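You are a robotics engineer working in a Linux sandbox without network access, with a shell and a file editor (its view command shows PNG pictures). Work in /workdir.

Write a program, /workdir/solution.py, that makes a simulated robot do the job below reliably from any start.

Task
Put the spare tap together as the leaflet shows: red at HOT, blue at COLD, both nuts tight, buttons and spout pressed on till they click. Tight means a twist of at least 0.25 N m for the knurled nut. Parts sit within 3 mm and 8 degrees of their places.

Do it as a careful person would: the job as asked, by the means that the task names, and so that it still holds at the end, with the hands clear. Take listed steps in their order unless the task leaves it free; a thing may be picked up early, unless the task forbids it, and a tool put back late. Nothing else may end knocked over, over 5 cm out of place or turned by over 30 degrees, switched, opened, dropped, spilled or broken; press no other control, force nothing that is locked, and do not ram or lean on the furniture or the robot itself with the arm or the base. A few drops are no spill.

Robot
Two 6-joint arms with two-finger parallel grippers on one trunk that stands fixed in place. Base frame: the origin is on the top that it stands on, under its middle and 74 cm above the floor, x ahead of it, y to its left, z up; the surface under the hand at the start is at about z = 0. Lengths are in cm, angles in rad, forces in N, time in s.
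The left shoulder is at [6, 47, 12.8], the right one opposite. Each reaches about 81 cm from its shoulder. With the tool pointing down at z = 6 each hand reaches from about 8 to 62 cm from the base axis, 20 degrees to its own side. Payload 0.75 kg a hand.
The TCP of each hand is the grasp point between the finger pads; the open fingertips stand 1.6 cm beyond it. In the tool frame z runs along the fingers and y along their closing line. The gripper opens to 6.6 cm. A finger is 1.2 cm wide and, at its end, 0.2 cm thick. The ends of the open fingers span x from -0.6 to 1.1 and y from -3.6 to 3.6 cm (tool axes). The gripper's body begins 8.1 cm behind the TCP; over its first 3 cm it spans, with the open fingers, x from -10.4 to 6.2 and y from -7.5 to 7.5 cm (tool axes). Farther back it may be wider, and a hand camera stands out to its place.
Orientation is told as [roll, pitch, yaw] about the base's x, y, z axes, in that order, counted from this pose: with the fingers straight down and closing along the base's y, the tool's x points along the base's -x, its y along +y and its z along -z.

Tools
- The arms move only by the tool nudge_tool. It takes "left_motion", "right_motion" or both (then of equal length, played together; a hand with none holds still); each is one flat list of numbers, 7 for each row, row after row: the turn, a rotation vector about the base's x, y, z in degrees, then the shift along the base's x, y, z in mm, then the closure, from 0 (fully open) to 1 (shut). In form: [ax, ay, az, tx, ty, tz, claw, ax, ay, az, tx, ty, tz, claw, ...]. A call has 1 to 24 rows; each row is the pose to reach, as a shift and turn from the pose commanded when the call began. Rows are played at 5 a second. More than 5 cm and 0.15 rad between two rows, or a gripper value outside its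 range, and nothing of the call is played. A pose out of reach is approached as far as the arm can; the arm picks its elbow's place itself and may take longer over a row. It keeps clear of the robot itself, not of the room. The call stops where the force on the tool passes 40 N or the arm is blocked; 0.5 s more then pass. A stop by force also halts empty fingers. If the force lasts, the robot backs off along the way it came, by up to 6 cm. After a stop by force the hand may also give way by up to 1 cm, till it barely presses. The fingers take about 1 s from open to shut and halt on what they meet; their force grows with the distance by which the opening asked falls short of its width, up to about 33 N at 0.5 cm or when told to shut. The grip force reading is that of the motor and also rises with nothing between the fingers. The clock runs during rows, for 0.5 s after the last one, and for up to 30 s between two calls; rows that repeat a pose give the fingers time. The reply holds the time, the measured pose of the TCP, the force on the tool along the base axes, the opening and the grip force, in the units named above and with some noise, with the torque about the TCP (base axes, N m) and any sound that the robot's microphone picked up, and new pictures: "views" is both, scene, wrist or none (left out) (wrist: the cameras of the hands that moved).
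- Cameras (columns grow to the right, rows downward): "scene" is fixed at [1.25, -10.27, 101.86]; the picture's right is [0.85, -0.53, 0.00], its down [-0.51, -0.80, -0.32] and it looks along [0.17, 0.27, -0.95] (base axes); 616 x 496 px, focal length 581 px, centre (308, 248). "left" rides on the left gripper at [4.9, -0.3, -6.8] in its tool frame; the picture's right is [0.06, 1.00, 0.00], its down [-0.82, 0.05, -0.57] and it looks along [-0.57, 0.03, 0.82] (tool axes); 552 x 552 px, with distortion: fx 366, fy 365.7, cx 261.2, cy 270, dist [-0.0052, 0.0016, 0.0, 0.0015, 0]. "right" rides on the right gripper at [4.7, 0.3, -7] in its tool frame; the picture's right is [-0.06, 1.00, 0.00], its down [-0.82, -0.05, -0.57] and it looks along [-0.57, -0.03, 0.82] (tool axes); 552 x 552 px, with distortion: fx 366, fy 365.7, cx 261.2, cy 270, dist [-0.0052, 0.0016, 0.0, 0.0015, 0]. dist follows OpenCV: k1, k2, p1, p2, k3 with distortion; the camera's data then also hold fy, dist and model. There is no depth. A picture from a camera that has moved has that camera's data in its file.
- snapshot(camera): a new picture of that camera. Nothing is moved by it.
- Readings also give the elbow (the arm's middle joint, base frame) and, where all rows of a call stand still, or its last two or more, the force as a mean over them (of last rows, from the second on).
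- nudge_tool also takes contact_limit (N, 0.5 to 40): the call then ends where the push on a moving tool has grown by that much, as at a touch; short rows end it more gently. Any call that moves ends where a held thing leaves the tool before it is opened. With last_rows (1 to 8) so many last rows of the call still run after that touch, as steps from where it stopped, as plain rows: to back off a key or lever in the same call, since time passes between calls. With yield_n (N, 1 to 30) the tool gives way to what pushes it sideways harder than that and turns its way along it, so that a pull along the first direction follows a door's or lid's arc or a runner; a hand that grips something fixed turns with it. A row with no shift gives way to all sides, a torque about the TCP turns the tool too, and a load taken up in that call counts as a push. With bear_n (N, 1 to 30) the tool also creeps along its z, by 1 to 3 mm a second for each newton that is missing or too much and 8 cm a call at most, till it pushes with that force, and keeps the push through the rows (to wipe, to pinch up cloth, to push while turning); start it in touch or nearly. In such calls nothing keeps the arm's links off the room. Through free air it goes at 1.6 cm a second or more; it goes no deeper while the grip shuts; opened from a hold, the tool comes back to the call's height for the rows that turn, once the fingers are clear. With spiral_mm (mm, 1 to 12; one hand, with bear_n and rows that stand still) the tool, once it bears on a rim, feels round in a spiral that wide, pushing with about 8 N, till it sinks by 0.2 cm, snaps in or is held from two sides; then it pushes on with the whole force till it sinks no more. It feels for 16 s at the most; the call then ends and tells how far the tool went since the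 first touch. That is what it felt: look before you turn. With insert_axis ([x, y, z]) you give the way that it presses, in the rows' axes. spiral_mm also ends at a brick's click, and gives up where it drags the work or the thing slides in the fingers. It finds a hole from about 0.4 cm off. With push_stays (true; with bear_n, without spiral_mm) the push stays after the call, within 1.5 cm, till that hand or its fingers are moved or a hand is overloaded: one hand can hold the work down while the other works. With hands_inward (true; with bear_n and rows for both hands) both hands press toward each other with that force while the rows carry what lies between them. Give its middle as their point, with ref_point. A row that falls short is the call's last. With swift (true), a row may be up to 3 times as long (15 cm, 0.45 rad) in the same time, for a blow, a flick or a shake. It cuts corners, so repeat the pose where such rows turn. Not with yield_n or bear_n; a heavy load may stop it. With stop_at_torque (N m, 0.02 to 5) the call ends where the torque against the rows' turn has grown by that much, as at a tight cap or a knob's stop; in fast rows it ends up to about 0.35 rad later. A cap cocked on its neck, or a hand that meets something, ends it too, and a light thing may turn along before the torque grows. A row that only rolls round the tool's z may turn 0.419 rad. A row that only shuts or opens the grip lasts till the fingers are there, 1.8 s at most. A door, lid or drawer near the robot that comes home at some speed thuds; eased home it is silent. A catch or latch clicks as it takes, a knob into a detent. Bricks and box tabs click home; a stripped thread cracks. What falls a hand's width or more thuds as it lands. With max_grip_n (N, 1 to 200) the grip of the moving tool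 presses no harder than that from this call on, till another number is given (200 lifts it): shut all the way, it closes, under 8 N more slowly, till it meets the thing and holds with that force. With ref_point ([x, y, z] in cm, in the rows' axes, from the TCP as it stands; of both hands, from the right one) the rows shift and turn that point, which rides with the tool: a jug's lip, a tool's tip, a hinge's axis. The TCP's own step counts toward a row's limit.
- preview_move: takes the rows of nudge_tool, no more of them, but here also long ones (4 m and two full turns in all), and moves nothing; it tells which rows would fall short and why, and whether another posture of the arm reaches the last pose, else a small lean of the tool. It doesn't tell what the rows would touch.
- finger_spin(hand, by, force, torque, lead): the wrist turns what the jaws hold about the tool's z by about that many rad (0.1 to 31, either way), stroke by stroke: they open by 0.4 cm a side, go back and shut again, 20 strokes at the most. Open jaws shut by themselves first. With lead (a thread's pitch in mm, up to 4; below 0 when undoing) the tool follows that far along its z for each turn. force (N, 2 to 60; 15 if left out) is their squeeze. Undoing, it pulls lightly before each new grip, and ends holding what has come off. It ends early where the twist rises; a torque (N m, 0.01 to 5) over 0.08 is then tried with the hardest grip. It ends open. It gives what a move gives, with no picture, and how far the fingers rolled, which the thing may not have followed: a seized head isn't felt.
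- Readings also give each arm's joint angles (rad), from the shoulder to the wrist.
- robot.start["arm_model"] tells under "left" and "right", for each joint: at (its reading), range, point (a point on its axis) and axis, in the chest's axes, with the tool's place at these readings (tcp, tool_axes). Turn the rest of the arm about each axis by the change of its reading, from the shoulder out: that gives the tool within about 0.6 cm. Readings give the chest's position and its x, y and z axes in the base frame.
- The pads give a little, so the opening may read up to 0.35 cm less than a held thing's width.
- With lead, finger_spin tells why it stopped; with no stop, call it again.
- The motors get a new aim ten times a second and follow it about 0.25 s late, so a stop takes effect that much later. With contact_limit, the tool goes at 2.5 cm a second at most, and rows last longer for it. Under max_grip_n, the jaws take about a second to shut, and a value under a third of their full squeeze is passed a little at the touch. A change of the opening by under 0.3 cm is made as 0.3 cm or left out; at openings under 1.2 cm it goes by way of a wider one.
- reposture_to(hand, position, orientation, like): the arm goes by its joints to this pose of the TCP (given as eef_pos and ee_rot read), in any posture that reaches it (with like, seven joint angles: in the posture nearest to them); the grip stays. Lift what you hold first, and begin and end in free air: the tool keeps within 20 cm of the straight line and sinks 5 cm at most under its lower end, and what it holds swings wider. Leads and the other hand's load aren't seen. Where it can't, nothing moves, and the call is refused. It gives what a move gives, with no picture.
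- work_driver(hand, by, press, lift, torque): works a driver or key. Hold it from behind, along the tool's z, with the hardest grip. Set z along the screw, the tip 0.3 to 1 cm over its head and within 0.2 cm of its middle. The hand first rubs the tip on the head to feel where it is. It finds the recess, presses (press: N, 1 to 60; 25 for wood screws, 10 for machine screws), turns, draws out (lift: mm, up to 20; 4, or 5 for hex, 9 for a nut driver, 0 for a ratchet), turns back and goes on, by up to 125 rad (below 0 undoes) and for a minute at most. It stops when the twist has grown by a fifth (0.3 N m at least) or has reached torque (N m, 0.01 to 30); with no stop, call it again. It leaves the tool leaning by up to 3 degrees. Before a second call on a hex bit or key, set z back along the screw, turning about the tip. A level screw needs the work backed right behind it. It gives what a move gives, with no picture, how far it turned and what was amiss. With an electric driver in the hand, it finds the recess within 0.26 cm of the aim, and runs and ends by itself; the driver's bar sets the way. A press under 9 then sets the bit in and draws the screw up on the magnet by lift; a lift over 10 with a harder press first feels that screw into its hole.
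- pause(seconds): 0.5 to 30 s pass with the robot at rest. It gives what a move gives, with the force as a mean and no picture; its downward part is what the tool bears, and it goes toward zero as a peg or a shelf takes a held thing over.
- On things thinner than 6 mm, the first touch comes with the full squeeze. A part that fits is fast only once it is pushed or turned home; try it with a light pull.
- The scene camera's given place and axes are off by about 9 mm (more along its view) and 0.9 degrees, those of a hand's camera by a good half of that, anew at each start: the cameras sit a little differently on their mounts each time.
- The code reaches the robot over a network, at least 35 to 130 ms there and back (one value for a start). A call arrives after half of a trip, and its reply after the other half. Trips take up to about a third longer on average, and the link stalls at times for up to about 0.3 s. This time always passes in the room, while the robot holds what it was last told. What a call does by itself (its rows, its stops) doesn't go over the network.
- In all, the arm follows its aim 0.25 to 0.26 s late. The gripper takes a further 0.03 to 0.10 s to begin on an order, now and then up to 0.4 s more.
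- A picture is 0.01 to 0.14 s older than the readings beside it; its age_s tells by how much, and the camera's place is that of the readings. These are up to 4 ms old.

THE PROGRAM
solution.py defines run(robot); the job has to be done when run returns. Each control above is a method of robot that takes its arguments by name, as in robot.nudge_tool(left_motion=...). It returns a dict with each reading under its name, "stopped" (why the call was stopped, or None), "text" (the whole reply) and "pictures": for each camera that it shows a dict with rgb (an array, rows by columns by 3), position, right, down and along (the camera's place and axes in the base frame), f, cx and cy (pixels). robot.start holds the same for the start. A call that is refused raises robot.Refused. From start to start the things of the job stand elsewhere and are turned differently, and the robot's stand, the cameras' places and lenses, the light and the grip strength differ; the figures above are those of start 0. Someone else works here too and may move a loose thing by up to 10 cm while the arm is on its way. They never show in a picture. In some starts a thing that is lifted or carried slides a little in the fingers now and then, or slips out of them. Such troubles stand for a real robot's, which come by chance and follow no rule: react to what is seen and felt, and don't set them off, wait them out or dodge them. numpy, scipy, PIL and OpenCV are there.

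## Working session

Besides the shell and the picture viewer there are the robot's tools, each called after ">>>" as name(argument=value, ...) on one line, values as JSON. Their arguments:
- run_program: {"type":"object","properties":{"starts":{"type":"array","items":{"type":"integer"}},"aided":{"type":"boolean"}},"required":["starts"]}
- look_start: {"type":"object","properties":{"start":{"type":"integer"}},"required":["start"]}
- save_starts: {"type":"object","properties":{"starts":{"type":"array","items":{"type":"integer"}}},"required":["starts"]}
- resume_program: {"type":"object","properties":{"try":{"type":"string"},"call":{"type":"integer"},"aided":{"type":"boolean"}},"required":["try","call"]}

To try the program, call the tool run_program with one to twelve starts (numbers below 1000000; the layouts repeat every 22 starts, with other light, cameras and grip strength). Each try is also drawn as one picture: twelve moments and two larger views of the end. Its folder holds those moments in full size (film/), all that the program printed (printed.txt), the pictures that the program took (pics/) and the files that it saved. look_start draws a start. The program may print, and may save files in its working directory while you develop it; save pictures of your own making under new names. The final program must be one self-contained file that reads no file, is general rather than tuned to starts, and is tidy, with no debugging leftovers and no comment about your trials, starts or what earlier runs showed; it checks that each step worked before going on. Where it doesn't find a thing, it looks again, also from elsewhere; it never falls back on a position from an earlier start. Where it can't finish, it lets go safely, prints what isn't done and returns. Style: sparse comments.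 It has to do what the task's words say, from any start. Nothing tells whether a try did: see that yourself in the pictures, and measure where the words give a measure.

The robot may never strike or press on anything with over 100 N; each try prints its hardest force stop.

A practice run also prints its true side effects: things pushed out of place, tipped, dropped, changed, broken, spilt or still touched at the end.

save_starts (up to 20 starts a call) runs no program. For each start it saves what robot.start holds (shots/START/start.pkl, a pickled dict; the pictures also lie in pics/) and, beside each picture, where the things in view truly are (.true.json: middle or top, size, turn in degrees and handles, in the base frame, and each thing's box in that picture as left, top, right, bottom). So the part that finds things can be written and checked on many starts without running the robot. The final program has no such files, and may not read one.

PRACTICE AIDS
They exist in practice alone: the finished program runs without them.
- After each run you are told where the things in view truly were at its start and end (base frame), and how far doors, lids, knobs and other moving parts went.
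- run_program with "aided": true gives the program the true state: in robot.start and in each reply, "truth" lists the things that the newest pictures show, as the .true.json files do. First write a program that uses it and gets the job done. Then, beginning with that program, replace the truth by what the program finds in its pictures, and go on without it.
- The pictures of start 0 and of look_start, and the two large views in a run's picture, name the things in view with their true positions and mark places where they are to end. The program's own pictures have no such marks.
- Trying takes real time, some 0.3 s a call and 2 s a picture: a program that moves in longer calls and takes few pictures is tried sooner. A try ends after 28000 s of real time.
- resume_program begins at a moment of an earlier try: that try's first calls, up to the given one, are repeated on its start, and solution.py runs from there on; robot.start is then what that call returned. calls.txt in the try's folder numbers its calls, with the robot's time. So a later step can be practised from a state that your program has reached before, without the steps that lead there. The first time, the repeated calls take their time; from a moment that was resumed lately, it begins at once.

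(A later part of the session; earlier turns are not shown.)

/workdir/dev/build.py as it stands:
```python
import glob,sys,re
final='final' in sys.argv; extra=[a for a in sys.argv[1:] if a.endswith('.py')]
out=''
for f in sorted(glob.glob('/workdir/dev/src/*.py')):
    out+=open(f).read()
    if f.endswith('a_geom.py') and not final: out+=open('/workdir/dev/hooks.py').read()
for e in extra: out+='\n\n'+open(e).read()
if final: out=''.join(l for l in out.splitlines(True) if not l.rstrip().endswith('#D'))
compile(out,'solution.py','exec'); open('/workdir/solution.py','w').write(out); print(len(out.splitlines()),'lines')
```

```bash
cd /workdir; cat dev/src/e_arm.py dev/hooks.py
```

```text
class Filter:
    """Extended Kalman filter over the errors of the arms and the poses of the things."""

    def __init__(self):
        self.P, self.nodes = np.zeros((0, 0)), []

    def add(self, node, cov):
        node.slot = np.arange(len(cov)) + len(self.P)
        self.P = block_diag(self.P, cov)
        self.nodes.append(node)

    def remove(self, node):
        self.P = np.delete(np.delete(self.P, node.slot, 0), node.slot, 1)
        self.nodes.remove(node)
        for other in self.nodes:
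            other.slot = other.slot - len(node.slot) * (other.slot[0] > node.slot[0])

    def loosen(self, slot, cov, keep=1.0):
        self.P[slot, :] *= keep
        self.P[:, slot] *= keep
        self.P[np.ix_(slot, slot)] += cov

    def rows(self, node, J):
        out = np.zeros((6, len(self.P)))
        out[:, node.slot] = J
        return out

    def correct(self, J, info, gradient):
        PJ = self.P @ J.T
        K = PJ @ np.linalg.inv(np.eye(6) + info @ J @ PJ)
        step = K @ gradient
        self.P -= K @ info @ PJ.T
        self.P = (self.P + self.P.T) / 2
        for node in self.nodes:
            node.amend(step[node.slot])


# --------------------------------------------------------------------- arm

class Trouble(Exception):
    """A step did not go as planned and may be tried again."""


class Arm:
    """One arm: where its tool truly is, and how to get it somewhere despite the friction in its joints.

    The errors are six joint offsets, the sag of two joints, a shift of the base, a twist of the tool,
    and a small twist that holds only near the present posture.
    """

    DRIFT = spread(0.04, 0.13)
    JITTER = np.array([1.0, 2.0, 1.5, 1.0, 1.3, 1.3]) * 1e-3

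    def __init__(self, robot, hand, kalman):
        self.robot, self.hand, self.kalman = robot, hand, kalman
        self.chain = Chain(robot.start, hand)
        self.error = np.zeros(23)
        kalman.add(self, block_diag(np.diag(np.r_[[0.04] * 6, 0.01, 0.01, [0.35] * 3] ** 2), spread(0.05, 0.3), self.DRIFT))
        self.lag = np.array([[4, 44, 14, 4, 6, 7], [-4, 0, 0, -5, -8, -6]]) * 1e-3  # moving down, up in angle
        self.way = np.zeros(6, int)
        self.q = self.mount = self.balance = self.held = None
        self.read(robot.start)
        self.aim, self.synced = self.q, False
        self.claw, self.clicks = 0.0, 0
        self.home = self.chain.joints(pose((23, 50 * self.chain.side, 26), DOWN))

    def read(self, reply):
        hand = self.hand
        self.reply = reply
        self.told = pose(reply[hand + "_eef_pos"], Rotation.from_euler("xyz", reply[hand + "_ee_rot"]).as_matrix() @ DOWN)
        q = self.chain.joints(self.told)
        if self.q is not None:
            keep = np.exp(-norm((q - self.q) * [4, 4, 3, 2, 2, 1]))
            self.kalman.loosen(self.slot[17:], (1 - keep ** 2) * self.DRIFT, keep)
            self.error[17:] *= keep
        self.q, self.gap = q, reply[hand + "_finger_gap"]
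        self.force = np.array(reply.get(hand + "_mean force", reply[hand + "_force"]), float)
        self.twist = reply[hand + "_moment"][2]
        return reply

    def loads(self, q):
        upper, fore = np.sin(q[1] + self.chain.crank), np.sin(q[1] + q[2])
        return 0.6 * (upper + fore), fore

    def offsets(self, q):
        return self.error[:6] + np.r_[0, self.error[6:8] * self.loads(q), 0, 0, 0]

    def pose(self, q=None):
        q = self.q if q is None else q
        return shifted(self.chain.tool(q + self.offsets(q)), self.error[8:11]) @ twist(self.error[11:17] + self.error[17:])

    def solve(self, T):
        q = self.chain.joints(shifted(T @ inv(twist(self.error[11:17] + self.error[17:])), -self.error[8:11]))
        return q - self.offsets(q - self.error[:6])

    def slack(self, T):
        """How far the nearest joint stays from its limit, in rad; below 0 where the pose is out of reach."""
        q, chain = self.solve(T), self.chain
        bend = min(q[2], q[2] + self.offsets(q)[2]) - chain.crank
        return min((q - chain.low).min() - 0.04, (chain.high - q).min() - 0.04, bend - 0.2, q[4] - 0.35)

    def camera(self):
        return self.pose() @ self.mount

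    def jacobian(self):
        own, J = adjoint(pose(R=self.pose()[:3, :3].T)), self.chain.jacobian(self.q)
        return self.kalman.rows(self, np.c_[own @ J, own @ J[:, 1:3] * self.loads(self.q), own[:, :3], np.eye(6), np.eye(6)])

    def amend(self, step):
        self.error += step

    def load_scale(self, q):
        return np.array([1, 0.1 + 0.95 * max(self.loads(q)[0], 0.1), 1, 1, 1, 1])

    def aim_for(self, q, way):
        return q - self.lag[(way > 0).astype(int), range(6)] * self.load_scale(q)

    def call(self, control, **arguments):
        try:
            reply = self.read(getattr(self.robot, control)(**arguments))
        except self.robot.Refused:
            raise Trouble("a move was refused")
        self.clicks += "snap" in reply["text"] or "click" in reply["text"]
        if reply["stopped"] or "out of reach" in reply["text"]:
            self.aim, self.synced = self.q, False
            raise Trouble("the arm was stopped")

    def play(self, aims, views="none", **options):
        """Run rows through these joint aims."""
        for first in range(0, len(aims), 24):
            part, origin, rows = aims[first:first + 24], self.chain.tool(self.aim), []
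            for aim in part:
                T = self.chain.tool(aim)
                rows += [*np.degrees(rotvec(T @ inv(origin))), *(10 * (T - origin)[:3, 3]), self.claw]
            self.call("nudge_tool", **{self.hand + "_motion": [float(v) for v in rows]}, views=views, **options)
            self.aim = part[-1]

    def steps(self, a, b, pace):
        poses = [self.chain.tool(a + (b - a) * s) for s in np.linspace(0, 1, 5)]
        rows = 4 * max(max(distance(A, B) / pace, angle(A, B) / 7.5) for A, B in zip(poses, poses[1:]))
        return list(np.linspace(a, b, int(np.ceil(max(rows, 0.1))) + 1)[1:])

    def follow(self, path, pace=3.5, hold=1, **options):
        """Go through these joint angles, aiming past each by what the friction holds back."""
        aims, q = [self.aim], self.q
        for goal in path:
            moving = np.abs(goal - q) > 0.002
            way = np.where(moving, np.sign(goal - q), self.way).astype(int)
            turning, self.way = way != self.way, way
            taken_up = aims[-1] + 0.85 * turning * (self.aim_for(q, way) - aims[-1])
            for aim in [taken_up] * int(turning.any()) + [np.where(moving, self.aim_for(goal, way), aims[-1])]:
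                aims += self.steps(aims[-1], np.clip(aim, self.chain.low + 0.01, self.chain.high - 0.01), pace)
            q = np.where(moving, goal, q)
        self.play(aims[1:] + aims[-1:] * hold, **options)

    def relax(self):
        """Aim where the joints stand, so that the tool pushes nowhere."""
        aim = self.q - self.lag.mean(0) * self.load_scale(self.q)
        self.way = np.zeros(6, int)
        self.play(self.steps(self.aim, aim, 2.0))

    def glide(self, T, pace=2.0, **options):
        """Move the tool along a straight line."""
        start = self.pose()
        count = int(max(distance(start, T) / 2, angle(start, T) / 7)) + 1
        self.follow([self.solve(blend(start, T, (k + 1) / count)) for k in range(count)], pace, **options)

    def sync(self):
        """Rows count from the commanded pose; this makes it known again. Only for free air."""
        aim = self.aim_for(self.q, np.array([1, -1, -1, 1, 1, 1]))
        T = self.chain.tool(aim)
        self.call("reposture_to", hand=self.hand, position=[float(v) for v in T[:3, 3]],
                  orientation=[float(v) for v in Rotation.from_matrix(T[:3, :3] @ DOWN).as_euler("xyz")],
                  like=self.reply[self.hand + "_joint angles"])
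        self.aim, self.synced = aim, True

    def adjust(self, T, point, tolerance, learn=True):
        """One correction toward T, made with those joints whose sticking does least harm. False if none helps."""
        now = self.pose()
        at = apply(now, point)
        miss = np.r_[apply(T, point) - at, rotvec(T @ inv(now))] / tolerance
        J = self.chain.jacobian(self.q)
        J[:3] += np.cross(J[3:].T, at - now[:3, 3]).T
        J /= tolerance[:, None]
        best, best_step = miss @ miss - 0.5, None
        for used in map(np.array, itertools.product((False, True), repeat=6)):
            A, step = J[:, used], np.zeros(6)
            step[used] = np.linalg.solve(A.T @ A + 100 * np.eye(used.sum()), A.T @ miss)
            turning = np.sign(step) != self.way
            jitter = used * (self.JITTER + turning * 0.1 * (self.lag[0] - self.lag[1]))
            cost = ((miss - J @ step) ** 2).sum() + 0.5 * ((J * jitter) ** 2).sum()
            if cost < best:
                best, best_step = cost, step
        if best_step is None:
            return False
        used, before = best_step != 0, self.q
        way = np.where(used, np.sign(best_step), self.way).astype(int)
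        aim = np.where(used, self.aim_for(self.q + best_step, way), self.aim)
        aim = np.where(used & ((aim - self.aim) * way < 0.0007), self.aim + way * 0.0007, aim)
        self.way = way
        self.play(self.steps(self.aim, aim, 1.0) + [aim])
        note(self.hand, "adjust", miss * tolerance * [10, 10, 10, 57, 57, 57], "want", best_step * 1e3, "got", (self.q - before) * 1e3, "lag", (self.q - self.aim) * 1e3, self.force, level=2)  #D
        if learn:
            for j in np.flatnonzero(used):
                lag = (self.q[j] - self.aim[j]) / self.load_scale(self.q)[j]
                self.lag[int(way[j] > 0), j] += 0.7 * (lag - self.lag[int(way[j] > 0), j])
        return True

    def settle(self, T, point=PINCH, side=0.05, height=0.15, degrees=0.7, tries=6):
        tolerance = np.r_[side, side, height, [rad(degrees)] * 3]
        for _ in range(tries):
            if not self.adjust(T, point, tolerance):
                break

    def lower(self, T, push, beyond=0.0, step=0.4):
        """Go down to T and a little beyond, till the push has grown by so much or it clicks. Returns the height still left."""
        start = self.pose()
        depth, change = start[2, 3] - T[2, 3], self.solve(T) - self.q
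        moving = np.abs(change) > 0.004
        moving[1] = True
        change[1] = max(change[1], 1e-3)
        resting = self.q - self.lag.mean(0) * self.load_scale(self.q)
        free = self.force[2] if self.way[1] > 0 else 5.0
        self.way = (np.sign(change) * moving).astype(int)
        gone, clicks = 0.0, self.clicks
        while gone < depth + beyond - 0.01:
            pushing = self.force[2] - free > 3
            gone = min(gone + (0.25 if pushing else step), depth + beyond)
            goal = shifted(blend(start, T, np.clip(gone / max(depth, 0.01), 0, 1)), -EZ * max(gone - depth, 0))
            aim = np.where(moving, self.aim_for(self.solve(goal), self.way), resting)
            self.play(self.steps(self.aim, aim, 0.6) + [aim])
            note(self.hand, "lower %.2f of %.2f" % (gone, depth), (self.pose() - T)[:3, 3], "F", self.force, "gap", self.gap, level=2)  #D
            if self.force[2] - free > push or self.clicks > clicks:
                break
        return self.pose()[2, 3] - T[2, 3]

    def set_gap(self, gap, rows=4, **options):
        self.claw = float(np.clip(1 - gap / FULL_GAP, 0, 1))
        self.play([self.aim] * rows, **options)

    def picture(self):
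        self.play([self.aim], views="wrist")
        picture = self.reply["pictures"].get(self.hand) or self.robot.snapshot(camera=self.hand)["pictures"][self.hand]
        self.balance = table_colour(picture["rgb"], self.balance)
        view = View(picture, self.balance)
        if self.mount is None:
            told, model = inv(view.told) @ self.told, finger_model(self.gap, -2.5)
            fits = [fit(view, model, told, spread([0.42, 0.3, 0.52], 0.3), reaches=(25, 12, 5, 3), start=told @ pose((x, y, 0)))
                    for x in (-0.5, 0, 0.5) for y in (-0.4, 0, 0.4)]
            self.mount = inv(max(fits, key=lambda f: f.quality).T)
            note(self.hand, "mount", untwist(told @ self.mount), max(f.quality for f in fits))  #D
        view.blocked = view.mask(finger_model(self.gap), inv(self.mount), 3).astype(np.float32)
        return view

import time as _time, pickle as _pickle, os as _os
np.set_printoptions(linewidth=250, suppress=True, precision=2)
_LOG = open("log.txt", "w"); _ST = open("states.pkl", "wb"); _N = [0, 0]
def note(*a, level=1):
    print("" if level == 1 else "~", "%d" % _N[0], *a, file=_LOG, flush=True)
def show(world, view, arm):
    im = np.ascontiguousarray((255 * (np.clip(view.rgb[..., ::-1], 0, 255) / 255.) ** .7).astype("uint8"))
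    bodies = world.bodies(arm)
    for k, (m, T) in enumerate(bodies):
        if view.inside(view.project(apply(T, m.corners)), -20).any():
            o = Outline(view, m, T, bodies[:k] + bodies[k + 1:], 1)
            for p in o.uv: im[int(round(p[1])), int(round(p[0]))] = (0, 255, 0) if world.things[k].seen_in is view else (255, 0, 255)
    _pickle.dump(dict(call=_N[0], hand=arm.hand, gap=arm.gap, mount=arm.mount, balance=arm.balance, camera=arm.camera(), truth=arm.reply.get("truth"), things=[(t.kind.name, T, t.seen_in is view, type(t.parent).__name__) for t, (m, T) in zip(world.things, bodies)]), _ST); _ST.flush()
    im = im[::-1, ::-1].copy(); cv2.putText(im, "%d %s" % (_N[0], arm.hand[0]), (4, 18), 0, .6, (0, 255, 255), 2)
    _os.makedirs("an", exist_ok=True); cv2.imwrite("an/%04d.jpg" % _N[0], im, [1, 88])
class Recorder:
    def __init__(self, robot):
        self.r, self.start, self.Refused = robot, robot.start, robot.Refused
        self.f = open("calls.pkl", "wb"); self.dump("start", {}, robot.start)
    def dump(self, name, kw, o):
        o = dict(o); o["pictures"] = {k: {a: b for a, b in p.items() if a != "rgb"} for k, p in o.get("pictures", {}).items()}
        _pickle.dump((name, kw, o), self.f); self.f.flush()
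    def __getattr__(self, name):
        def call(**kw):
            _N[0] += 1
            try: o = getattr(self.r, name)(**kw)
            except self.Refused as e: note("REFUSED", name, e); raise
            self.dump(name, kw, o)
            extra = [l for l in o["text"].split("\n") if not l.startswith(("t:", "left_", "right_", "chest ", "stops so far", "left joints allow", "right joints allow"))]
            if extra and name != "snapshot": note("TEXT", name, extra)
            return o
        return call
class _P(_pickle.Pickler):
    def persistent_id(self, o):
        if isinstance(o, Recorder): return ("robot",)
        if isinstance(o, Kind): return ("kind", o.name)
        if isinstance(o, Model): return ("model", next(k.name for k in _kinds() if k.model is o))
        if isinstance(o, View) and o is not self.keep: return ("none",)
class _U(_pickle.Unpickler):
    def persistent_load(self, p):
        if p[0] == "robot": return self.robot
        if p[0] == "none": return None
        k = next(k for k in _kinds() if k.name == p[1]); return k if p[0] == "kind" else k.model
    def find_class(self, m, n):
        return globals()[n] if n in globals() and not m.startswith(("numpy", "builtins", "scipy", "copyreg")) else super().find_class(m, n)
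def _kinds(): return [v for v in globals().values() if isinstance(v, Kind)]
def checkpoint(job, tag):
    import sys, types
    name = Kind.__module__
    if name not in sys.modules or not hasattr(sys.modules[name], "Kind"):
        sys.modules.setdefault(name, types.ModuleType(name)).__dict__.update({k: v for k, v in globals().items() if isinstance(v, type)})
    replies = [a.reply for a in job.arms]; view = job.last_view
    for a in job.arms: a.reply = {k: v for k, v in a.reply.items() if k != "pictures"}
    import copy
    job.last_view = copy.copy(view); job.last_view.rgb = job.last_view.maps = job.last_view.looks = job.last_view.yellow = job.last_view.red = job.last_view.light = None
    _os.makedirs("ck", exist_ok=True)
    with open("ck/%d.pkl" % _N[0], "wb") as f:
        p = _P(f); p.keep = job.last_view; p.dump((job, tag, _N[0]))
    job.last_view = view
    for a, r in zip(job.arms, replies): a.reply = r
    note("CHECKPOINT", tag)
def restore(robot):
    if robot.start["t"] < 1: return None, None
    with open(open("/workdir/dev/CK").read().strip(), "rb") as f:
        u = _U(f); u.robot = robot; job, tag, _N[0] = u.load()
    return job, tag
def truth(reply, *names):
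    return [(t["name"], t["centre"], t["yaw"], t["tilt"]) for t in reply.get("truth", []) if any(n in t["name"] for n in names)]
```

```bash
cd /workdir; cat dev/src/f_world.py
```

```text
# ------------------------------------------------------------------- world

ON_TOP = ([0.4, 0.4, 0.02], [0.3, 0.3, 8])
TABLE_TOP = Model().box((-4, -58, 0), (70, 60, 0.1), TABLE).done()
ROBOT = Model()
ROBOT.loft([circle(5.5, 0, 12), circle(5.5, 12, 12), circle(4.5, 70, 12)], DARK)
for _y in (-47, 47):
    ROBOT.loft([circle(10.8, 0, 12), circle(10.8, 1.6, 12)], DARK, (6, _y, 0))
    ROBOT.loft([circle(7.5, 0, 12), circle(7.5, 17, 12)], DARK, (6, _y, 0))
ROBOT.done()
SIDES = [turn(EX, 90), turn(EX, -90)]


class Thing:
    """A thing that has been seen. Its pose counts from its parent: the table (None), the deck or an arm."""

    def __init__(self, kalman, kind, T, cov):
        self.kalman, self.kind, self.model = kalman, kind, kind.model
        self.local, self.parent, self.fixed = T, None, False
        self.nearest, self.seen_in = np.inf, None
        self.credit = self.visible = self.bare = 0.0
        kalman.add(self, cov)

    def pose(self):
        return self.local if self.parent is None else self.parent.pose() @ self.local

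    def jacobian(self):
        J = self.kalman.rows(self, np.eye(6))
        return J if self.parent is None else J + adjoint(inv(self.local)) @ self.parent.jacobian()

    def amend(self, step):
        self.local = self.local @ twist(step)

    def attach(self, parent, T, cov):
        self.parent, self.local = parent, T if parent is None else inv(parent.pose()) @ T
        self.kalman.loosen(self.slot, cov, 0.0)

    def middle(self):
        return apply(self.pose(), self.model.centre)

    def play(self):
        """How it may have moved unseen."""
        if self.kind is DECK or self.fixed:
            return spread(0.001, 0.01)
        if self.parent is None and self.kind is not SPOUT:
            return spread(*ON_TOP, self.pose())
        return spread(0.25, 4)


def rests(kind):
    """The ways in which a kind of thing may be found on the table."""
    if kind is SPOUT:
        upright = kind.resting(np.eye(4))
        return [kind.resting(R) for R in (*SIDES, turn(EY, -16), turn(EY, -33))] + [shifted(upright, 1.4 * EZ)]
    return [kind.resting(np.eye(4))]


def credit(found, visible, away):
    """How far a fit can be trusted to tell what a thing is."""
    return found.quality * min(visible / 0.9, 1) * min(25 / away, 1) ** 0.5


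class World:
    """What the hand cameras have seen so far."""

    def __init__(self, kalman):
        self.kalman, self.things, self.doubts = kalman, [], []
        self.cells = np.array([(x, y, 1.0) for x in np.arange(-1, 67, 3) for y in np.arange(-54, 57, 3)])
        self.cells = self.cells[ROBOT.clearance(self.cells) > 0]
        self.unseen = np.ones(len(self.cells), bool)

    def find(self, kind):
        return [t for t in self.things if t.kind is kind]

    def add(self, kind, T, cov):
        self.things.append(Thing(self.kalman, kind, T, cov))
        return self.things[-1]

    def remove(self, thing):
        note("remove", thing.kind.name, thing.middle())  #D
        self.things.remove(thing)
        self.kalman.remove(thing)

    def bodies(self, arm, but=()):
        base = inv(arm.camera())
        return [(t.model, base @ t.pose()) for t in self.things if t not in but]

    def expect(self, thing, arm):
        """Pose of a thing in a hand's camera, its derivative by the filter's state, and its covariance."""
        O = thing.pose()
        J = thing.jacobian() - adjoint(inv(O) @ arm.pose()) @ arm.jacobian()
        return inv(arm.camera()) @ O, J, J @ self.kalman.P @ J.T + spread(0.002, 0.01)

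    def absorb(self, thing, arm, found):
        T, J, cov = self.expect(thing, arm)
        ray = inv(T)[:3, 3] - thing.model.centre
        size = min(thing.model.radius, 3 if thing.kind is LEAFLET else 15)
        floor = spread(0.01 + 0.0006 * norm(ray) + 0.1 * (thing.kind is LEAFLET), 1.3 / size)
        floor[:3, :3] += np.outer(ray, ray) * (0.002 + 0.015 / size) ** 2
        blur = np.linalg.inv(np.eye(6) + found.info @ floor)
        info, moved = blur @ found.info, untwist(inv(T) @ found.T)
        surprise = moved @ np.linalg.solve(np.eye(6) + info @ cov, info @ moved)
        if surprise > 30 and thing.kind is DECK:
            self.kalman.loosen(arm.slot[17:], arm.DRIFT * min(surprise / 10, 25))
        elif surprise > 30 and thing.fixed:
            return
        elif surprise > 30:
            self.kalman.loosen(thing.slot, thing.play())
        self.kalman.correct(J, info, info @ moved + blur @ found.pull)
        note("  saw", thing.kind.name, "q %.2f n %.0f chi %.0f" % (found.quality, found.amount, surprise), "d %.0f" % norm(ray), moved * [10, 10, 10, 57, 57, 57], level=1 if surprise > 30 else 2)  #D

    def track(self, view, arm, thing):
        """Look for a known thing where it should be. False if the picture speaks against it."""
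        T, _, cov = self.expect(thing, arm)
        away, others = norm(apply(T, thing.model.centre)), self.bodies(arm, [thing])
        visible, bare = view.agreement(thing.model, T, others)
        thing.visible, thing.bare = visible, bare
        if visible < 0.12 or away > 55 + 2 * thing.model.radius:
            return True
        cov = 2 * cov + 0.25 * thing.play()
        doubt = view.f * np.sqrt(np.trace(cov[:3, :3]) + np.trace(cov[3:, 3:]) * thing.model.radius ** 2 / 4) / away
        found = fit(view, thing.model, T, cov, others, [r for r in (25, 12) if r < 4 * doubt] + [5, 3],
                    lifted=thing.parent is not None)
        if found.quality > 0.45 and found.amount > 6 and (visible > 0.4 or thing.parent or not thing.kind.loose):
            self.absorb(thing, arm, found)
            thing.seen_in, thing.credit = view, max(thing.credit, credit(found, visible, away))
            return True
        note("  no fit", thing.kind.name, "vis %.2f bare %.2f q %.2f n %.0f d %.0f" % (visible, bare, found.quality, found.amount, away), level=1 if visible > 0.5 else 2)  #D
        if thing.parent is None and thing.kind in ON_TABLE and visible > 0.5 and bare > 0.6 and doubt < 15:
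            self.doubts.append(thing.middle())
            self.remove(thing)
        return visible < 0.5

    def slid(self, view, arm, evidence, kind, poses, slide):
        """The best of these poses after sliding each over the table to where the picture has it."""
        C = arm.camera()
        (gain, offset), T = max(((evidence.match(kind.model, inv(C) @ T, kind.colour, slide), T) for T in poses),
                                key=lambda m: m[0][0])
        at = apply(T, kind.model.centre * [1, 1, kind is not LEAFLET])
        ray = C[:3, :3] @ view.rays(view.project(apply(inv(C), at)) + offset)
        return gain, shifted(T, C[:3, 3] + ray * (at[2] - C[2, 3]) / min(ray[2], -0.1) - at)

    def refined(self, view, arm, evidence, kind, T, step):
        for step, slide in ((step / 2, 0.04), (step / 4, 0.02)):
            here = pose(apply(T, kind.model.centre))
            poses = [here @ turn(EZ, a) @ inv(here) @ T for a in ((-step, 0, step) if kind.symmetry else (0,))]
            gain, T = self.slid(view, arm, evidence, kind, poses, slide * view.f)
        return gain, T

    def unexplained(self, view, arm, but=()):
        free = (view.blocked < 0.01) & (view.mask(TABLE_TOP, inv(arm.camera())) > 0)
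        for model, T in self.bodies(arm, but):
            free &= view.mask(model, T, 2 + int(0.15 * view.f / max(norm(apply(T, model.centre)), 10))) == 0
        return free

    def discover_fixture(self, view, arm, kind, xs, ys):
        evidence = Evidence(view, self.unexplained(view, arm), 4)
        poses = [standing(x, y, yaw) for x in xs for y in ys for yaw in range(-30, 31, 10)]
        T = self.refined(view, arm, evidence, kind, self.slid(view, arm, evidence, kind, poses, 50)[1], 10)[1]
        thing = self.add(kind, T, spread([3, 3, 0.02], [0.03, 0.03, 5]))
        T, _, cov = self.expect(thing, arm)
        found = fit(view, kind.model, T, cov, self.bodies(arm, [thing]), (25, 18, 12, 5, 3))
        vague = np.sqrt(np.linalg.inv(found.info + np.linalg.inv(spread([3, 3, 0.02], [0.1, 0.1, 5]))).diagonal()[:2].max())
        note("fixture", kind.name, thing.local[:2, 3], heading(thing.local), "q %.2f n %.0f vague %.2f" % (found.quality, found.amount, vague))  #D
        if found.quality > (0.6 if kind is DECK else 0.3) and found.amount > 25 and vague < 0.2:
            self.absorb(thing, arm, found)
        else:
            self.remove(thing)

    def identify(self, view, arm, free, blob, unsure):
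        """The kind and pose that best account for a patch of the picture, and how far that can be trusted."""
        C, (rows, columns), others = arm.camera(), np.nonzero(blob), self.bodies(arm, unsure)
        ray = C[:3, :3] @ view.rays(np.array([columns.mean(), rows.mean()]))
        away = (C[2, 3] - 1.5) / max(-ray[2], 0.1)
        scale, spot = view.f / away, C[:3, 3] + ray * away
        area = {m: view.looks[m][blob].sum() / scale ** 2 for m in (BRASS, RED, BLUE, WOOD)}
        if away > 55 or sum(area.values()) < 0.8:
            return None
        evidence = Evidence(view, free & (cv2.dilate(blob.astype(np.uint8), np.ones((9, 9)), iterations=3) > 0),
                            max(int(scale / 5 + 0.5), 1))
        slide, options = 0.5 * max(np.ptp(rows), np.ptp(columns)) + scale, []
        for kind in ON_TABLE:
            least = {BRASS: 22 if kind is SPOUT else 4, WOOD: 15}.get(kind.colour, 0.25)
            if area[kind.colour] > least:
                step = 15 if kind.symmetry != 180 or kind.colour == WOOD else 30
                for rest in rests(kind):
                    level = apply(rest, kind.model.centre)[2]
                    at = (spot + ray * (level - 1.5) / ray[2]) * [1, 1, 0]
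                    poses = [pose(at) @ turn(EZ, yaw) @ rest for yaw in range(0, kind.symmetry or 1, step)]
                    options.append((*self.slid(view, arm, evidence, kind, poses, slide), kind, step))
        options.sort(key=lambda o: -o[0])
        guesses = [(kind, self.refined(view, arm, evidence, kind, T, step)[1], 1.0)
                   for gain, T, kind, step in options[:4] if gain > 0.55 * options[0][0]]
        guesses += [(t.kind, t.pose(), 1.1) for t in unsure if blob[view.mask(t.model, inv(C) @ t.pose()) > 0].any()]
        most, best = 0, None
        for kind, T, favour in guesses:
            cov = spread([0.5, 0.5, 0.6], 8) if kind is SPOUT else spread([0.5, 0.5, 0.15], [0.7, 0.7, 10], T)
            found = fit(view, kind.model, inv(C) @ T, cov, others, (12, 8, 5, 3) if scale > 14 else (8, 5, 3))
            merit = evidence.match(kind.model, found.T, kind.colour, 0)[0] * (0.3 + found.quality) * favour
            visible, bare = view.agreement(kind.model, found.T, others)
            note("    try", kind.name, "merit %.1f q %.2f vis %.2f bare %.2f tilt %.0f" % (merit / scale ** 2, found.quality, visible, bare, tilt(T)), level=2)  #D
            if found.quality > 0.45 and visible > 0.6 and bare < 0.25 and merit > most:
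                most, best = merit, (kind, T, found, credit(found, visible, away))
        if best is None and sum(area.values()) > 1.5 and TABLE_TOP.clearance(spot[None] * [1, 1, 0])[0] < 0.5:
            self.doubts.append(spot)
        return best

    def admit(self, view, arm, kind, T, found, trust):
        """Enter what a picture shows, in place of what was thought to be there unless that was seen better."""
        O = arm.camera() @ found.T
        middle, body = apply(O, kind.model.centre), apply(O, kind.model.probes)
        rivals = [t for t in self.things if t.parent is None and t.kind in ON_TABLE
                  and (t.model.clearance(apply(inv(t.pose()), body), 0.1) < 0).mean() > (0.02 if t.kind is kind else 0.2)]
        same = [t for t in rivals if t.kind is kind and t.seen_in is view and norm(t.middle() - middle) < 0.5
                and norm(t.pose()[:3, 2] - O[:3, 2]) < 0.3]
        if not same and any(t.credit > trust and (t.kind is not kind or t.seen_in is view) for t in rivals):
            return None
        for rival in rivals:
            if rival not in same[:1]:
                self.remove(rival)
        if not same:
            same = [self.add(kind, T, spread(1.0, 10) if kind is SPOUT else spread([1, 1, 0.02], [0.3, 0.3, 15], T))]
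            self.absorb(same[0], arm, found)
            note("new", kind.name, same[0].middle(), "yaw %.0f tilt %.0f q %.2f trust %.2f" % (heading(same[0].pose()), tilt(same[0].pose()), found.quality, trust))  #D
        thing = same[0]
        thing.seen_in, thing.nearest, thing.credit = view, norm(apply(found.T, kind.model.centre)), max(thing.credit, trust)
        return thing

    def discover(self, view, arm, unsure):
        """Account for whatever else lies on the table in this picture."""
        free = self.unexplained(view, arm, unsure)
        stuff = sum(view.looks[m] for m in (BRASS, RED, BLUE, WOOD)) > 0.5
        todo = cv2.morphologyEx((stuff & free).astype(np.uint8), cv2.MORPH_OPEN, np.ones((3, 3)))
        for _ in range(14):
            joined = cv2.morphologyEx(todo, cv2.MORPH_CLOSE, np.ones((5, 5)))
            count, labels, stats, _ = cv2.connectedComponentsWithStats(joined)
            if count < 2 or stats[1:, 4].max() < 45:
                break
            blob = labels == 1 + stats[1:, 4].argmax()
            best = self.identify(view, arm, free, blob, unsure)
            thing = best and self.admit(view, arm, *best)
            if thing is None:
                todo[blob] = 0
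                continue
            unsure = [t for t in unsure if t is not thing and t in self.things]
            covered = view.mask(thing.model, best[2].T, 3) > 0
            todo[covered if todo[covered & blob].sum() > 20 else covered | blob] = 0
            free &= ~covered

    def in_sight(self, view, C):
        """Which cells of the table a camera there would show well."""
        P = apply(inv(C), self.cells)
        clear = (P[:, 2] > 5) & (norm(P, axis=1) < 50) & view.inside(view.project(P))
        for d in (EX, -EX, EY, -EY):
            uv = view.project(P + 2.5 * d)
            clear &= view.inside(uv) & (view.sample(view.blocked, uv) < 0.01)
        large = [(t.model, inv(C) @ t.pose()) for t in self.things if t.kind in (DECK, LEAFLET, SPOUT)]
        clear[clear] = cast(large, unit(P[clear]))[0] > norm(P[clear], axis=1)
        return clear

    def look(self, arm, discover=True):
        view, eye = arm.picture(), arm.camera()[:3, 3]
        note(arm.hand, "LOOK", arm.pose()[:3, 3], level=2)  #D
        unsure = []
        for thing in sorted(self.things, key=lambda t: (t.kind is not DECK, norm(t.middle() - eye))):
            agrees = self.track(view, arm, thing)
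            if thing in self.things and thing.parent is None and thing.kind in ON_TABLE:
                closer = thing.visible > 0.85 and norm(thing.middle() - eye) < 0.75 * thing.nearest
                if not agrees or closer and thing.kind.loose:
                    unsure.append(thing)
        if discover:
            self.discover(view, arm, unsure)
            self.unseen &= ~self.in_sight(view, arm.camera())
        show(self, view, arm)  #D
        return view

    def obstacles(self, but=()):
        things = [t for t in self.things if t not in but and not isinstance(t.parent, Arm)]
        return [(t.model, inv(t.pose()), t.middle()) for t in things] + [(ROBOT, np.eye(4), ROBOT.centre)]


def clearance(points, obstacles, limit=3.0):
    lo, hi, least = points.min(0), points.max(0), limit
    for model, into, middle in obstacles:
        if norm(np.clip(middle, lo, hi) - middle) < model.radius + least:
            least = min(least, model.clearance(apply(into, points), max(least, 0.1)).min())
    return least
```

```bash
cd /workdir; cat dev/src/g_motion.py dev/src/h_plan.py; cat dev/lg.sh dev/mk.sh dev/an.py
```

```text
# ------------------------------------------------------------------ motion

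def gaze(point, away, yaw, pitch):
    """Tool pose from which the hand's camera sees a point clear of the fingers."""
    R = rot(EZ * rad(yaw)) @ rot(-EY * rad(pitch)) @ DOWN
    return pose(point - R @ (np.array([4.8, 0, -6.9]) + away * np.array([-0.25, 0, 0.97])), R)


def backed(T, by):
    return T @ pose((0, 0, -by))


class Mover:
    """Moves the arms among the things, one at a time, and looks around."""

    def __init__(self, robot):
        kalman = Filter()
        self.robot, self.world = robot, World(kalman)
        self.arms = [Arm(robot, hand, kalman) for hand in ("left", "right")]
        self.parked = set()
        self.random = np.random.default_rng(0)
        self.deck = self.last_view = None

    def cloud(self, arm):
        points = hand_points(arm.gap)
        return points if arm.held is None else np.vstack([points, apply(arm.held.local, arm.held.model.skin)])

    def room(self, arm, q, cloud, obstacles):
        T, joints, _ = arm.chain.frames(q)
        forearm = np.linspace(joints[2], joints[3], 6)[3:] - 4 * EZ
        points = np.vstack([apply(arm.pose(q), cloud), forearm])
        return min(points[:, 2].min(), clearance(points, obstacles))

    def route(self, arm, goal):
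        """Joint waypoints to a goal that keep clear of everything."""
        cloud, obstacles, chain = self.cloud(arm), self.world.obstacles(), arm.chain
        ends = [(arm.pose(q), self.room(arm, q, cloud, obstacles)) for q in (arm.q, goal)]

        def above(T, rise, back):
            inward = unit((chain.shoulder - T[:3, 3]) * [1, 1, 0]) * back
            q = arm.solve(shifted(T, rise * EZ + inward))
            return np.clip(q, np.maximum(chain.low + 0.05, [-9, -9, 0.3, -9, 0.3, -9]), chain.high - 0.05)

        def margin(path):
            least = np.inf
            for a, b in zip([arm.q] + path, path):
                for q in arm.steps(a, b, 1.8):
                    T = arm.pose(q)
                    wanted = min([2.0] + [room - 0.25 + 0.3 * distance(T, end) for end, room in ends])
                    least = min(least, self.room(arm, q, cloud, obstacles) - wanted)
                    if least < best[0]:
                        return least
            return least

        best, (A, _), (B, _) = (-np.inf, None), *ends
        low = min(A[2, 3], B[2, 3])
        for rise, back in [(0, 0), (3, 0), (6, 0), (10, 0), (14, 0), (18, 0), (6, 8), (12, 8), (18, 8), (24, 6), (22, 16)]:
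            vias = [[above(T, max(low + rise - T[2, 3], 0), b) for b in {0, back}] for T in (A, B)] if rise else [[], []]
            path = vias[0] + vias[1][::-1] + [goal]
            best = max(best, (margin(path), path), key=lambda b: b[0])
            if best[0] >= 0:
                break
        note(arm.hand, "route", rise, back, "margin %.2f" % best[0], B[:3, 3], level=2 if best[0] >= 0 else 1)  #D
        if best[0] < -1.0:
            raise Trouble("no clear way")
        return best[1]

    def go(self, arm, goal):
        if not arm.synced and self.room(arm, arm.q, self.cloud(arm), self.world.obstacles()) > 2.0:
            arm.sync()
        arm.follow(self.route(arm, goal), 3.0 if arm.held else 4.2)
        if not arm.synced and self.room(arm, arm.q, self.cloud(arm), self.world.obstacles()) > 2.0:
            arm.sync()

    def park(self, arm):
        if arm not in self.parked:
            self.go(arm, arm.home)
            self.parked.add(arm)

    def travel(self, arm, T):
        self.park(self.other(arm))
        self.parked.discard(arm)
        self.go(arm, arm.solve(T))

    def other(self, arm):
        return self.arms[arm is self.arms[0]]

    def look(self, arm, discover=True):
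        self.last_view = self.world.look(arm, discover)
        return self.last_view

    def can_stand(self, arm, T, obstacles, cloud=hand_points(FULL_GAP)):
        return arm.slack(T) > 0.03 and self.room(arm, arm.solve(T), cloud, obstacles) > 2.5

    def look_at(self, point, away=24, arm=None, yaw=None, pitch=0, discover=True):
        """Take a picture of a place, from as near to the wished side as can be reached."""
        point, obstacles, options = np.asarray(point, float), self.world.obstacles(), []
        for a in [arm] if arm else self.arms:
            reach = (point - a.chain.shoulder)[:2]
            wished = np.degrees(np.arctan2(reach[1], reach[0])) if yaw is None else yaw
            for dy, dp, dd in itertools.product(range(-150, 181, 30), (0, 12, -12, 24, 36), (0, 7)):
                cost = norm(reach) + 10 * (a in self.parked) + 0.15 * abs(dy) + 0.6 * abs(dp) + dd
                options.append((cost, a, (point, away + dd, wished + dy, pitch + dp)))
        for _, a, where in sorted(options, key=lambda o: o[0]):
            T = gaze(*where)
            eye = apply(T, (4.8, 0, -6.9))
            sight = np.linspace(eye, point + 3 * unit(eye - point), 20)
            if self.can_stand(a, T, obstacles) and clearance(sight, [o for o in obstacles if o[0].radius > 12]) > 0.8:
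                if a.held is None and a.claw > 0:
                    a.set_gap(FULL_GAP)
                self.travel(a, T)
                return self.look(a, discover)
        return None

    def find_deck(self):
        """Find the deck and the leaflet, and let each arm learn its errors from a few sights of the deck."""
        world = self.world
        for arm in self.arms:
            side = arm.chain.side
            for x, y, yaw in [(35, 3, 0), (38, 8, -25), (32, -5, -50), (42, 0, -10), (27, 5, -20)]:
                if self.deck is None:
                    view = self.look_at((x, y * side, 4), 40, arm, yaw * side, 10, False)
                    if view:
                        world.discover_fixture(view, arm, DECK, range(26, 48, 6), range(-12, 13, 6))
                        self.deck = next(iter(world.find(DECK)), None)
            if self.deck is None:
                continue
            for y, yaw, pitch in [(0, -10, 25), (12, -20, 25), (-8, -35, 30), (18, 0, 25)]:
                if not world.find(LEAFLET):
                    x = self.deck.pose()[0, 3]
                    view = self.look_at((x + 12, y * side, 0), 46, arm, yaw * side, pitch, False)
                    if view:
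                        world.discover_fixture(view, arm, LEAFLET, x + np.arange(18, 34, 5), range(-24, 29, 7))
            for y, away, yaw, pitch in [(2, 34, 0, 10), (5, 27, -90, 0), (7, 25, 40, -5), (0, 25, -45, 20)]:
                self.look_at(apply(self.deck.pose(), (0, y * side, DECK_TOP)), away, arm, yaw * side, pitch, False)
        if self.deck is None:
            raise Trouble("the deck was not found")

    def sweep_poses(self):
        poses, obstacles = [], self.world.obstacles()
        for arm in self.arms:
            for x, y, yaw, pitch in itertools.product(range(4, 64, 11), (-4, 10, 25, 40), (0, -90, 90, 180), (-10, 12)):
                T = gaze(np.array([x, y * arm.chain.side, 0.0]) + self.random.uniform(-3, 3, 3), 36, yaw, pitch)
                if self.can_stand(arm, T, obstacles):
                    poses.append((arm, T, self.world.in_sight(self.last_view, T @ arm.mount)))
        return poses

    def search(self, found, pictures=30):
        """Look over the table until found() holds: first where something is unclear, then where nothing was seen."""
        world, poses, visited = self.world, None, []
        for _ in range(pictures):
            if found():
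                return True
            doubts = [p for p in world.doubts if sum(norm((p - v)[:2]) < 4 for v in visited) < 1 + (not world.unseen.any())]
            known = [t.middle() for t in world.things if t.kind in ON_TABLE and t.nearest < 30]
            world.doubts = doubts = [p for p in doubts if all(norm((p - k)[:2]) > 2.5 for k in known)]
            try:
                if doubts and (len(visited) < 2 or world.unseen.mean() < 0.3):
                    visited.append(doubts[-1])
                    self.look_at(doubts[-1] * [1, 1, 0], 30, yaw=self.random.uniform(-180, 180) if len(visited) > 4 else None)
                    continue
                poses = poses or self.sweep_poses()
                arm, T, sight = max(poses, key=lambda p: (p[2] & world.unseen).sum() * (0.6 if p[0] in self.parked else 1))
                if not (sight & world.unseen).any():
                    world.unseen[:], poses = True, None
                    continue
                world.unseen &= ~sight
                self.travel(arm, T)
                self.look(arm)
            except Trouble as trouble:
                note("search trouble", trouble)  #D
        return found()


# ---------------------------------------------------------------- planning

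# Height of each part's foot when it is home, and when it first meets what is already on the deck.
LEVEL = {RED_CARTRIDGE: 4.5, BLUE_CARTRIDGE: 4.5, NUT: 5.5, COVER: 4.0, HANDLE: 7.73,
         RED_BUTTON: 10.0, BLUE_BUTTON: 10.0, FLANGE: 4.0, SPOUT: 5.3}
ENTRY = {RED_CARTRIDGE: 6.25, BLUE_CARTRIDGE: 6.25, NUT: 10.75, COVER: 10.75, HANDLE: 10.75,
         RED_BUTTON: 10.75, BLUE_BUTTON: 10.75, FLANGE: 7.7, SPOUT: 7.7}
SEATED = {RED_BUTTON: 0.5, BLUE_BUTTON: 0.5, SPOUT: 1.2}  # how high a push fit may stand before it is pressed


class Grip:
    """A pose of the tool in a part's frame. The fingers close along the part's y, turned by the yaw."""

    def __init__(self, point, width, yaw, lean, cost, spare=1.5):
        self.T = pose(point) @ turn(EZ, yaw) @ pose(R=DOWN) @ turn(EY, lean) @ pose(-PINCH)
        self.width, self.lean, self.cost = width, lean, cost
        self.opening = min(width + spare, FULL_GAP)


def grips_of(kind):
    leans = (0, -8, 8, -16, 16, -26, 26)
    if kind is SPOUT:
        grips = [Grip((-0.8, 0, 8.2), 4.04, yaw, lean, 0.03 * abs(lean)) for yaw in (0, 180) for lean in (*leans, -38, 38)]
        grips += [Grip((0, 0, 4.6), 4.04, yaw, lean, 0) for yaw in (90, 270) for lean in (-90, 90)]
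        return grips + [Grip((0, 0, 9.6), 4.34, yaw, lean, 1 + (lean > 0), 0.7) for yaw in (90, 270) for lean in (-60, -52, 40, 52)]
    height, width = {NUT: (0.8, 3.9), COVER: (1.9, 5.2), HANDLE: (1.3, 4.4), FLANGE: (0.72, 5.4),
                     RED_BUTTON: (0.78, 2.0), BLUE_BUTTON: (0.78, 2.0)}.get(kind, (4.0, 0.76))
    return [Grip((0, 0, height), width, yaw, lean, (lean / 14) ** 2 + (lean != 0))
            for yaw in range(0, 360, 90 if kind.symmetry else 30) for lean in leans]


GRIPS = {kind: grips_of(kind) for kind in LEVEL}


def variants(kind, T):
    """The poses in which a part looks the same."""
    return [T @ turn(EZ, yaw) for yaw in range(0, 360, kind.symmetry or 30)]


class Planner:
    """Chooses the arm and the grip for a part, and a stop on the table where no one grip serves at both ends."""

    def __init__(self, mover, thing, shunned=()):
        self.arms, self.thing, self.kind = mover.arms, thing, thing.kind
        self.obstacles, self.shunned = mover.world.obstacles([thing]), shunned
        self.known, self.clouds = {}, {}

    def strain(self, arm, T, grip, rise=0.0):
        """What it costs to have the tool at T and to get there; infinite where it cannot be done."""
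        key = (arm, grip.opening, rise, *np.round(T[:3].ravel(), 2) + 0.0)
            self.known[key] = self._strain(arm, T, grip, rise)

    def _strain(self, arm, T, grip, rise):
        if T[2, 2] > -0.2:
            return np.inf
        way = [T, shifted(T, EZ * rise)] if rise else [T, backed(T, 2), backed(T, 4.5)]
        slack = min(arm.slack(W) for W in (T, way[-1]))
        if slack < 0:
            return np.inf
        if grip.opening not in self.clouds:
            self.clouds[grip.opening] = hand_points(grip.opening)[:-len(PALM)]
        room = np.inf
        for W in way:
            fingers, palm = apply(W, self.clouds[grip.opening]), apply(W, PALM)
            room = min(room, clearance(fingers, self.obstacles), clearance(palm, self.obstacles) - 0.7, palm[:, 2].min() - 0.7)
            if room < 0.12 or fingers[:, 2].min() < 0.1:
                return np.inf
        shunned = sum(a is arm and distance(T, S) < 1.5 and angle(T, S) < 12 for a, S in self.shunned)
        return 3 * np.exp(-slack / 0.12) + 5 * np.exp(-room / 0.3) + 0.1 * abs(arm.solve(T)[5]) + 6 * shunned

    def holds(self, O, options):
        """Those (cost, arm, grip, ...) that also work with the part at O, the cheapest first."""
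        costed = [(cost + self.strain(arm, O @ grip.T, grip), arm, grip, *rest) for cost, arm, grip, *rest in options]
        return sorted((o for o in costed if o[0] < np.inf), key=lambda o: o[0])

    def puts(self, goal, options):
        out, rise = [], ENTRY[self.kind] - LEVEL[self.kind] + 1.2
        for cost, arm, grip in options:
            more, end = min(((self.strain(arm, G @ grip.T, grip, rise), G) for G in variants(self.kind, goal)), key=lambda o: o[0])
            if more < np.inf:
                out.append((cost + more, arm, grip, end))
        return out

    def spots(self, count=7):
        """Free places on the table, those in reach of both arms first."""
        size = self.kind.model.radius if self.kind is SPOUT else self.kind.size
        grid = np.array([(x, y, 0.8) for x in np.arange(9, 48, 1.5) for y in np.arange(-36, 37, 1.5)])
        room = np.min([model.clearance(apply(into, grid), 14) for model, into, _ in self.obstacles], 0) - size
        reach = np.max([norm((grid - arm.chain.shoulder)[:, :2], axis=1) for arm in self.arms], 0)
        merit = np.where(room > 1.5, np.minimum(room, 4.5) - 0.4 * np.maximum(reach - 51, 0), -np.inf)
        chosen = []
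        while len(chosen) < count and merit.max() > -np.inf:
            chosen.append(grid[merit.argmax()] * [1, 1, 0])
            merit[norm(grid - chosen[-1], axis=1) < size + 2] = -np.inf
        return chosen

    def stops(self):
        kind = self.kind
        lying = [kind.resting(R) for R in SIDES] if kind is SPOUT else [kind.resting(np.eye(4))]
        for rank, spot in enumerate(self.spots()):
            for rest, yaw in itertools.product(lying, range(0, 90 if kind in CARTRIDGES else kind.symmetry or 1, 15)):
                yield rank, pose(spot) @ turn(EZ, yaw) @ rest

    def plan(self, goal, aside=False):
        """The next move as (arm, grip, the part's pose at its end, whether that is the goal)."""
        every = [(grip.cost, arm, grip) for arm in self.arms for grip in GRIPS[self.kind]]
        picks = self.holds(self.thing.pose(), every)
        puts = self.puts(goal, every)
        best = min(((cost, (arm, grip, end, True)) for cost, arm, grip, end in self.puts(goal, [] if aside else picks)),
                   key=lambda o: o[0], default=(np.inf, None))
        for rank, stop in self.stops() if picks and puts else ():
            detour = 5 + 0.3 * rank
            if detour + picks[0][0] + min(p[0] for p in puts) >= best[0]:
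                break
            onward = self.holds(stop, puts)
            for S in variants(self.kind, stop) if onward else ():
                for cost, arm, grip in self.holds(S, picks)[:1]:
                    best = min(best, (detour + cost + onward[0][0], (arm, grip, S, False)), key=lambda o: o[0])
        note("plan", self.kind.name, self.thing.middle(), len(picks), len(puts), "cost %.1f" % best[0], best[1] and (best[1][0].hand, best[1][1].lean, best[1][2][:3, 3], best[1][3]))  #D
        if best[1] is None:
            raise Trouble("no grip was found for the " + self.kind.name)
        return best[1]

    def carry(self, arm, goal):
        """Where to take a part that is already held, as (its pose there, whether that is the goal)."""
        grip = copy.copy(arm.grip)
        grip.T = inv(self.thing.local)
        for _, _, _, end in self.puts(goal, [(0, arm, grip)]) if goal is not None else ():
            return end, True
        options = [(rank + self.strain(arm, S @ grip.T, grip), S) for rank, stop in self.stops() for S in variants(self.kind, stop)]
        cost, end = min(options, key=lambda o: o[0], default=(np.inf, None))
        if cost == np.inf:
            raise Trouble("there is no place to put the " + self.kind.name)
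        return end, False
#!/bin/bash
# usage: lg.sh RUNPREFIX [from] [to]
for d in /workdir/runs/$1*; do echo "== $d"; grep -v '^~' $d/log.txt | awk -v a=${2:-0} -v b=${3:-99999} '$1>=a && $1<=b' | grep -E "${PAT:-TROUBLE|GAVE|twists|pressed|remove|TEXT|refind|REFUSED}" | sed -e 's/np.float64//g' -e 's/the commanded pose is now the measured one//' -e 's/(the readings are from after the stop)//' -e 's/  */ /g' | cut -c1-${W:-200}; tail -4 $d/printed.txt; done
#!/bin/bash
for l in "$@"; do (timeout 550 python /workdir/dev/mock.py $l 2>&1 | tail -8) & if (( ++i % 2 == 0 )); then wait; fi; done; wait
for l in "$@"; do echo "== $l"; grep -v '^~' /tmp/mock$l/log.txt | grep -E "${PAT:-plan|TROUBLE|GAVE|twists|pressed|remove}" | cut -c1-170; done
import sys,glob,cv2
sys.path.insert(0,'/workdir/dev'); from mont import mont
r=sorted(glob.glob('/workdir/runs/*%s'%sys.argv[1]))[-1] if not sys.argv[1].startswith('/') else sys.argv[1]
a,b=int(sys.argv[2]),int(sys.argv[3]); fs=[f for f in sorted(glob.glob(r+'/an/*.jpg')) if a<=int(f[-8:-4])<=b]
n=len(fs); cols=3 if n<=6 else 4 if n<=12 else 5; s=552 if n<=6 else 420 if n<=12 else 340
mont([cv2.resize(cv2.imread(f),(s,s),interpolation=cv2.INTER_AREA) for f in fs[:20]],min(cols,n),'/workdir/pics/m1.png'); print(r,n)
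```

```bash
cd /workdir; ls runs/015_start4/ck runs/015_start9/ck runs/015_start15/ck; echo /workdir/runs/015_start4/ck/509.pkl > dev/CK; python dev/build.py; tail -3 runs/015_start4/calls.txt; sed -n 505,512p runs/015_start4/calls.txt | cut -c1-200
```

```text
runs/015_start15/ck:
135.pkl
170.pkl
268.pkl
403.pkl
453.pkl
502.pkl
544.pkl
602.pkl
98.pkl

runs/015_start4/ck:
111.pkl
215.pkl
324.pkl
34.pkl
374.pkl
420.pkl
465.pkl
509.pkl
72.pkl

runs/015_start9/ck:
106.pkl
192.pkl
309.pkl
356.pkl
36.pkl
408.pkl
450.pkl
492.pkl
77.pkl
1949 lines
612 958.7 s nudge_tool
613 960.7 s nudge_tool
614 964.5 s nudge_tool
505 823.2 s nudge_tool
506 824.8 s nudge_tool
507 826.4 s nudge_tool
508 828.3 s nudge_tool
509 829.1 s nudge_tool
510 835.1 s nudge_tool
511 836.1 s nudge_tool
512 836.9 s nudge_tool
```

>>> resume_program(try="015_start4", call=509)

```text
start 4: the program ran to its end; ended at 1150 s after 217 calls; force stops 0; side effects: none; picture: runs/016_start4/film.png
truly, at the start (base frame, cm): red cartridge middle [27.6, 3.3, 3.2], turned -70.0 degrees; valve cover middle [42.4, -3.1, 1.7], turned -90.0 degrees; square handle middle [29.7, 29.6, 1.1], turned 101.0 degrees; blue cartridge middle [19.6, -7.1, 3.2], turned -122.0 degrees; valve cover middle [42.3, 21.4, 1.7], turned -168.0 degrees; square handle middle [8.2, 24.4, 1.1], turned 29.0 degrees; spout flange middle [11.7, -17.9, 0.7], turned 169.0 degrees; knurled nut middle [11.3, -3.3, 0.8], turned 15.0 degrees; red button middle [16.1, 21.2, 0.6], turned -54.0 degrees; knurled nut middle [20.5, -13.3, 0.8], turned -173.0 degrees; blue button middle [21.6, 17.3, 0.6], turned 47.0 degrees; tap spout middle [29.1, -29.0, 2.1], turned 59.0 degrees; cartridge stand middle [21.5, 7.0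, 0.7], turned -90.0 degrees; spout stand middle [37.7, -27.0, 1.7], turned -90.0 degrees; leaflet middle [60.0, -0.5, 13.3], turned -94.0 degrees
truly, at the end (base frame, cm): valve cover middle [34.9, -10.1, 5.7], turned -180.0 degrees; square handle middle [35.1, 10.0, 8.8], turned 90.0 degrees; valve cover middle [34.9, 10.0, 5.7], turned -180.0 degrees; square handle middle [35.1, -9.9, 8.8], turned -179.0 degrees; spout flange middle [34.9, 0.0, 4.7], turned -180.0 degrees; red button middle [35.0, 10.0, 10.6], turned -30.0 degrees; blue button middle [35.0, -10.0, 10.6], turned -125.0 degrees; tap spout middle [30.0, 0.0, 10.8], turned -90.0 degrees; spout stand middle [37.7, -27.0, 1.7], turned -90.0 degrees
```

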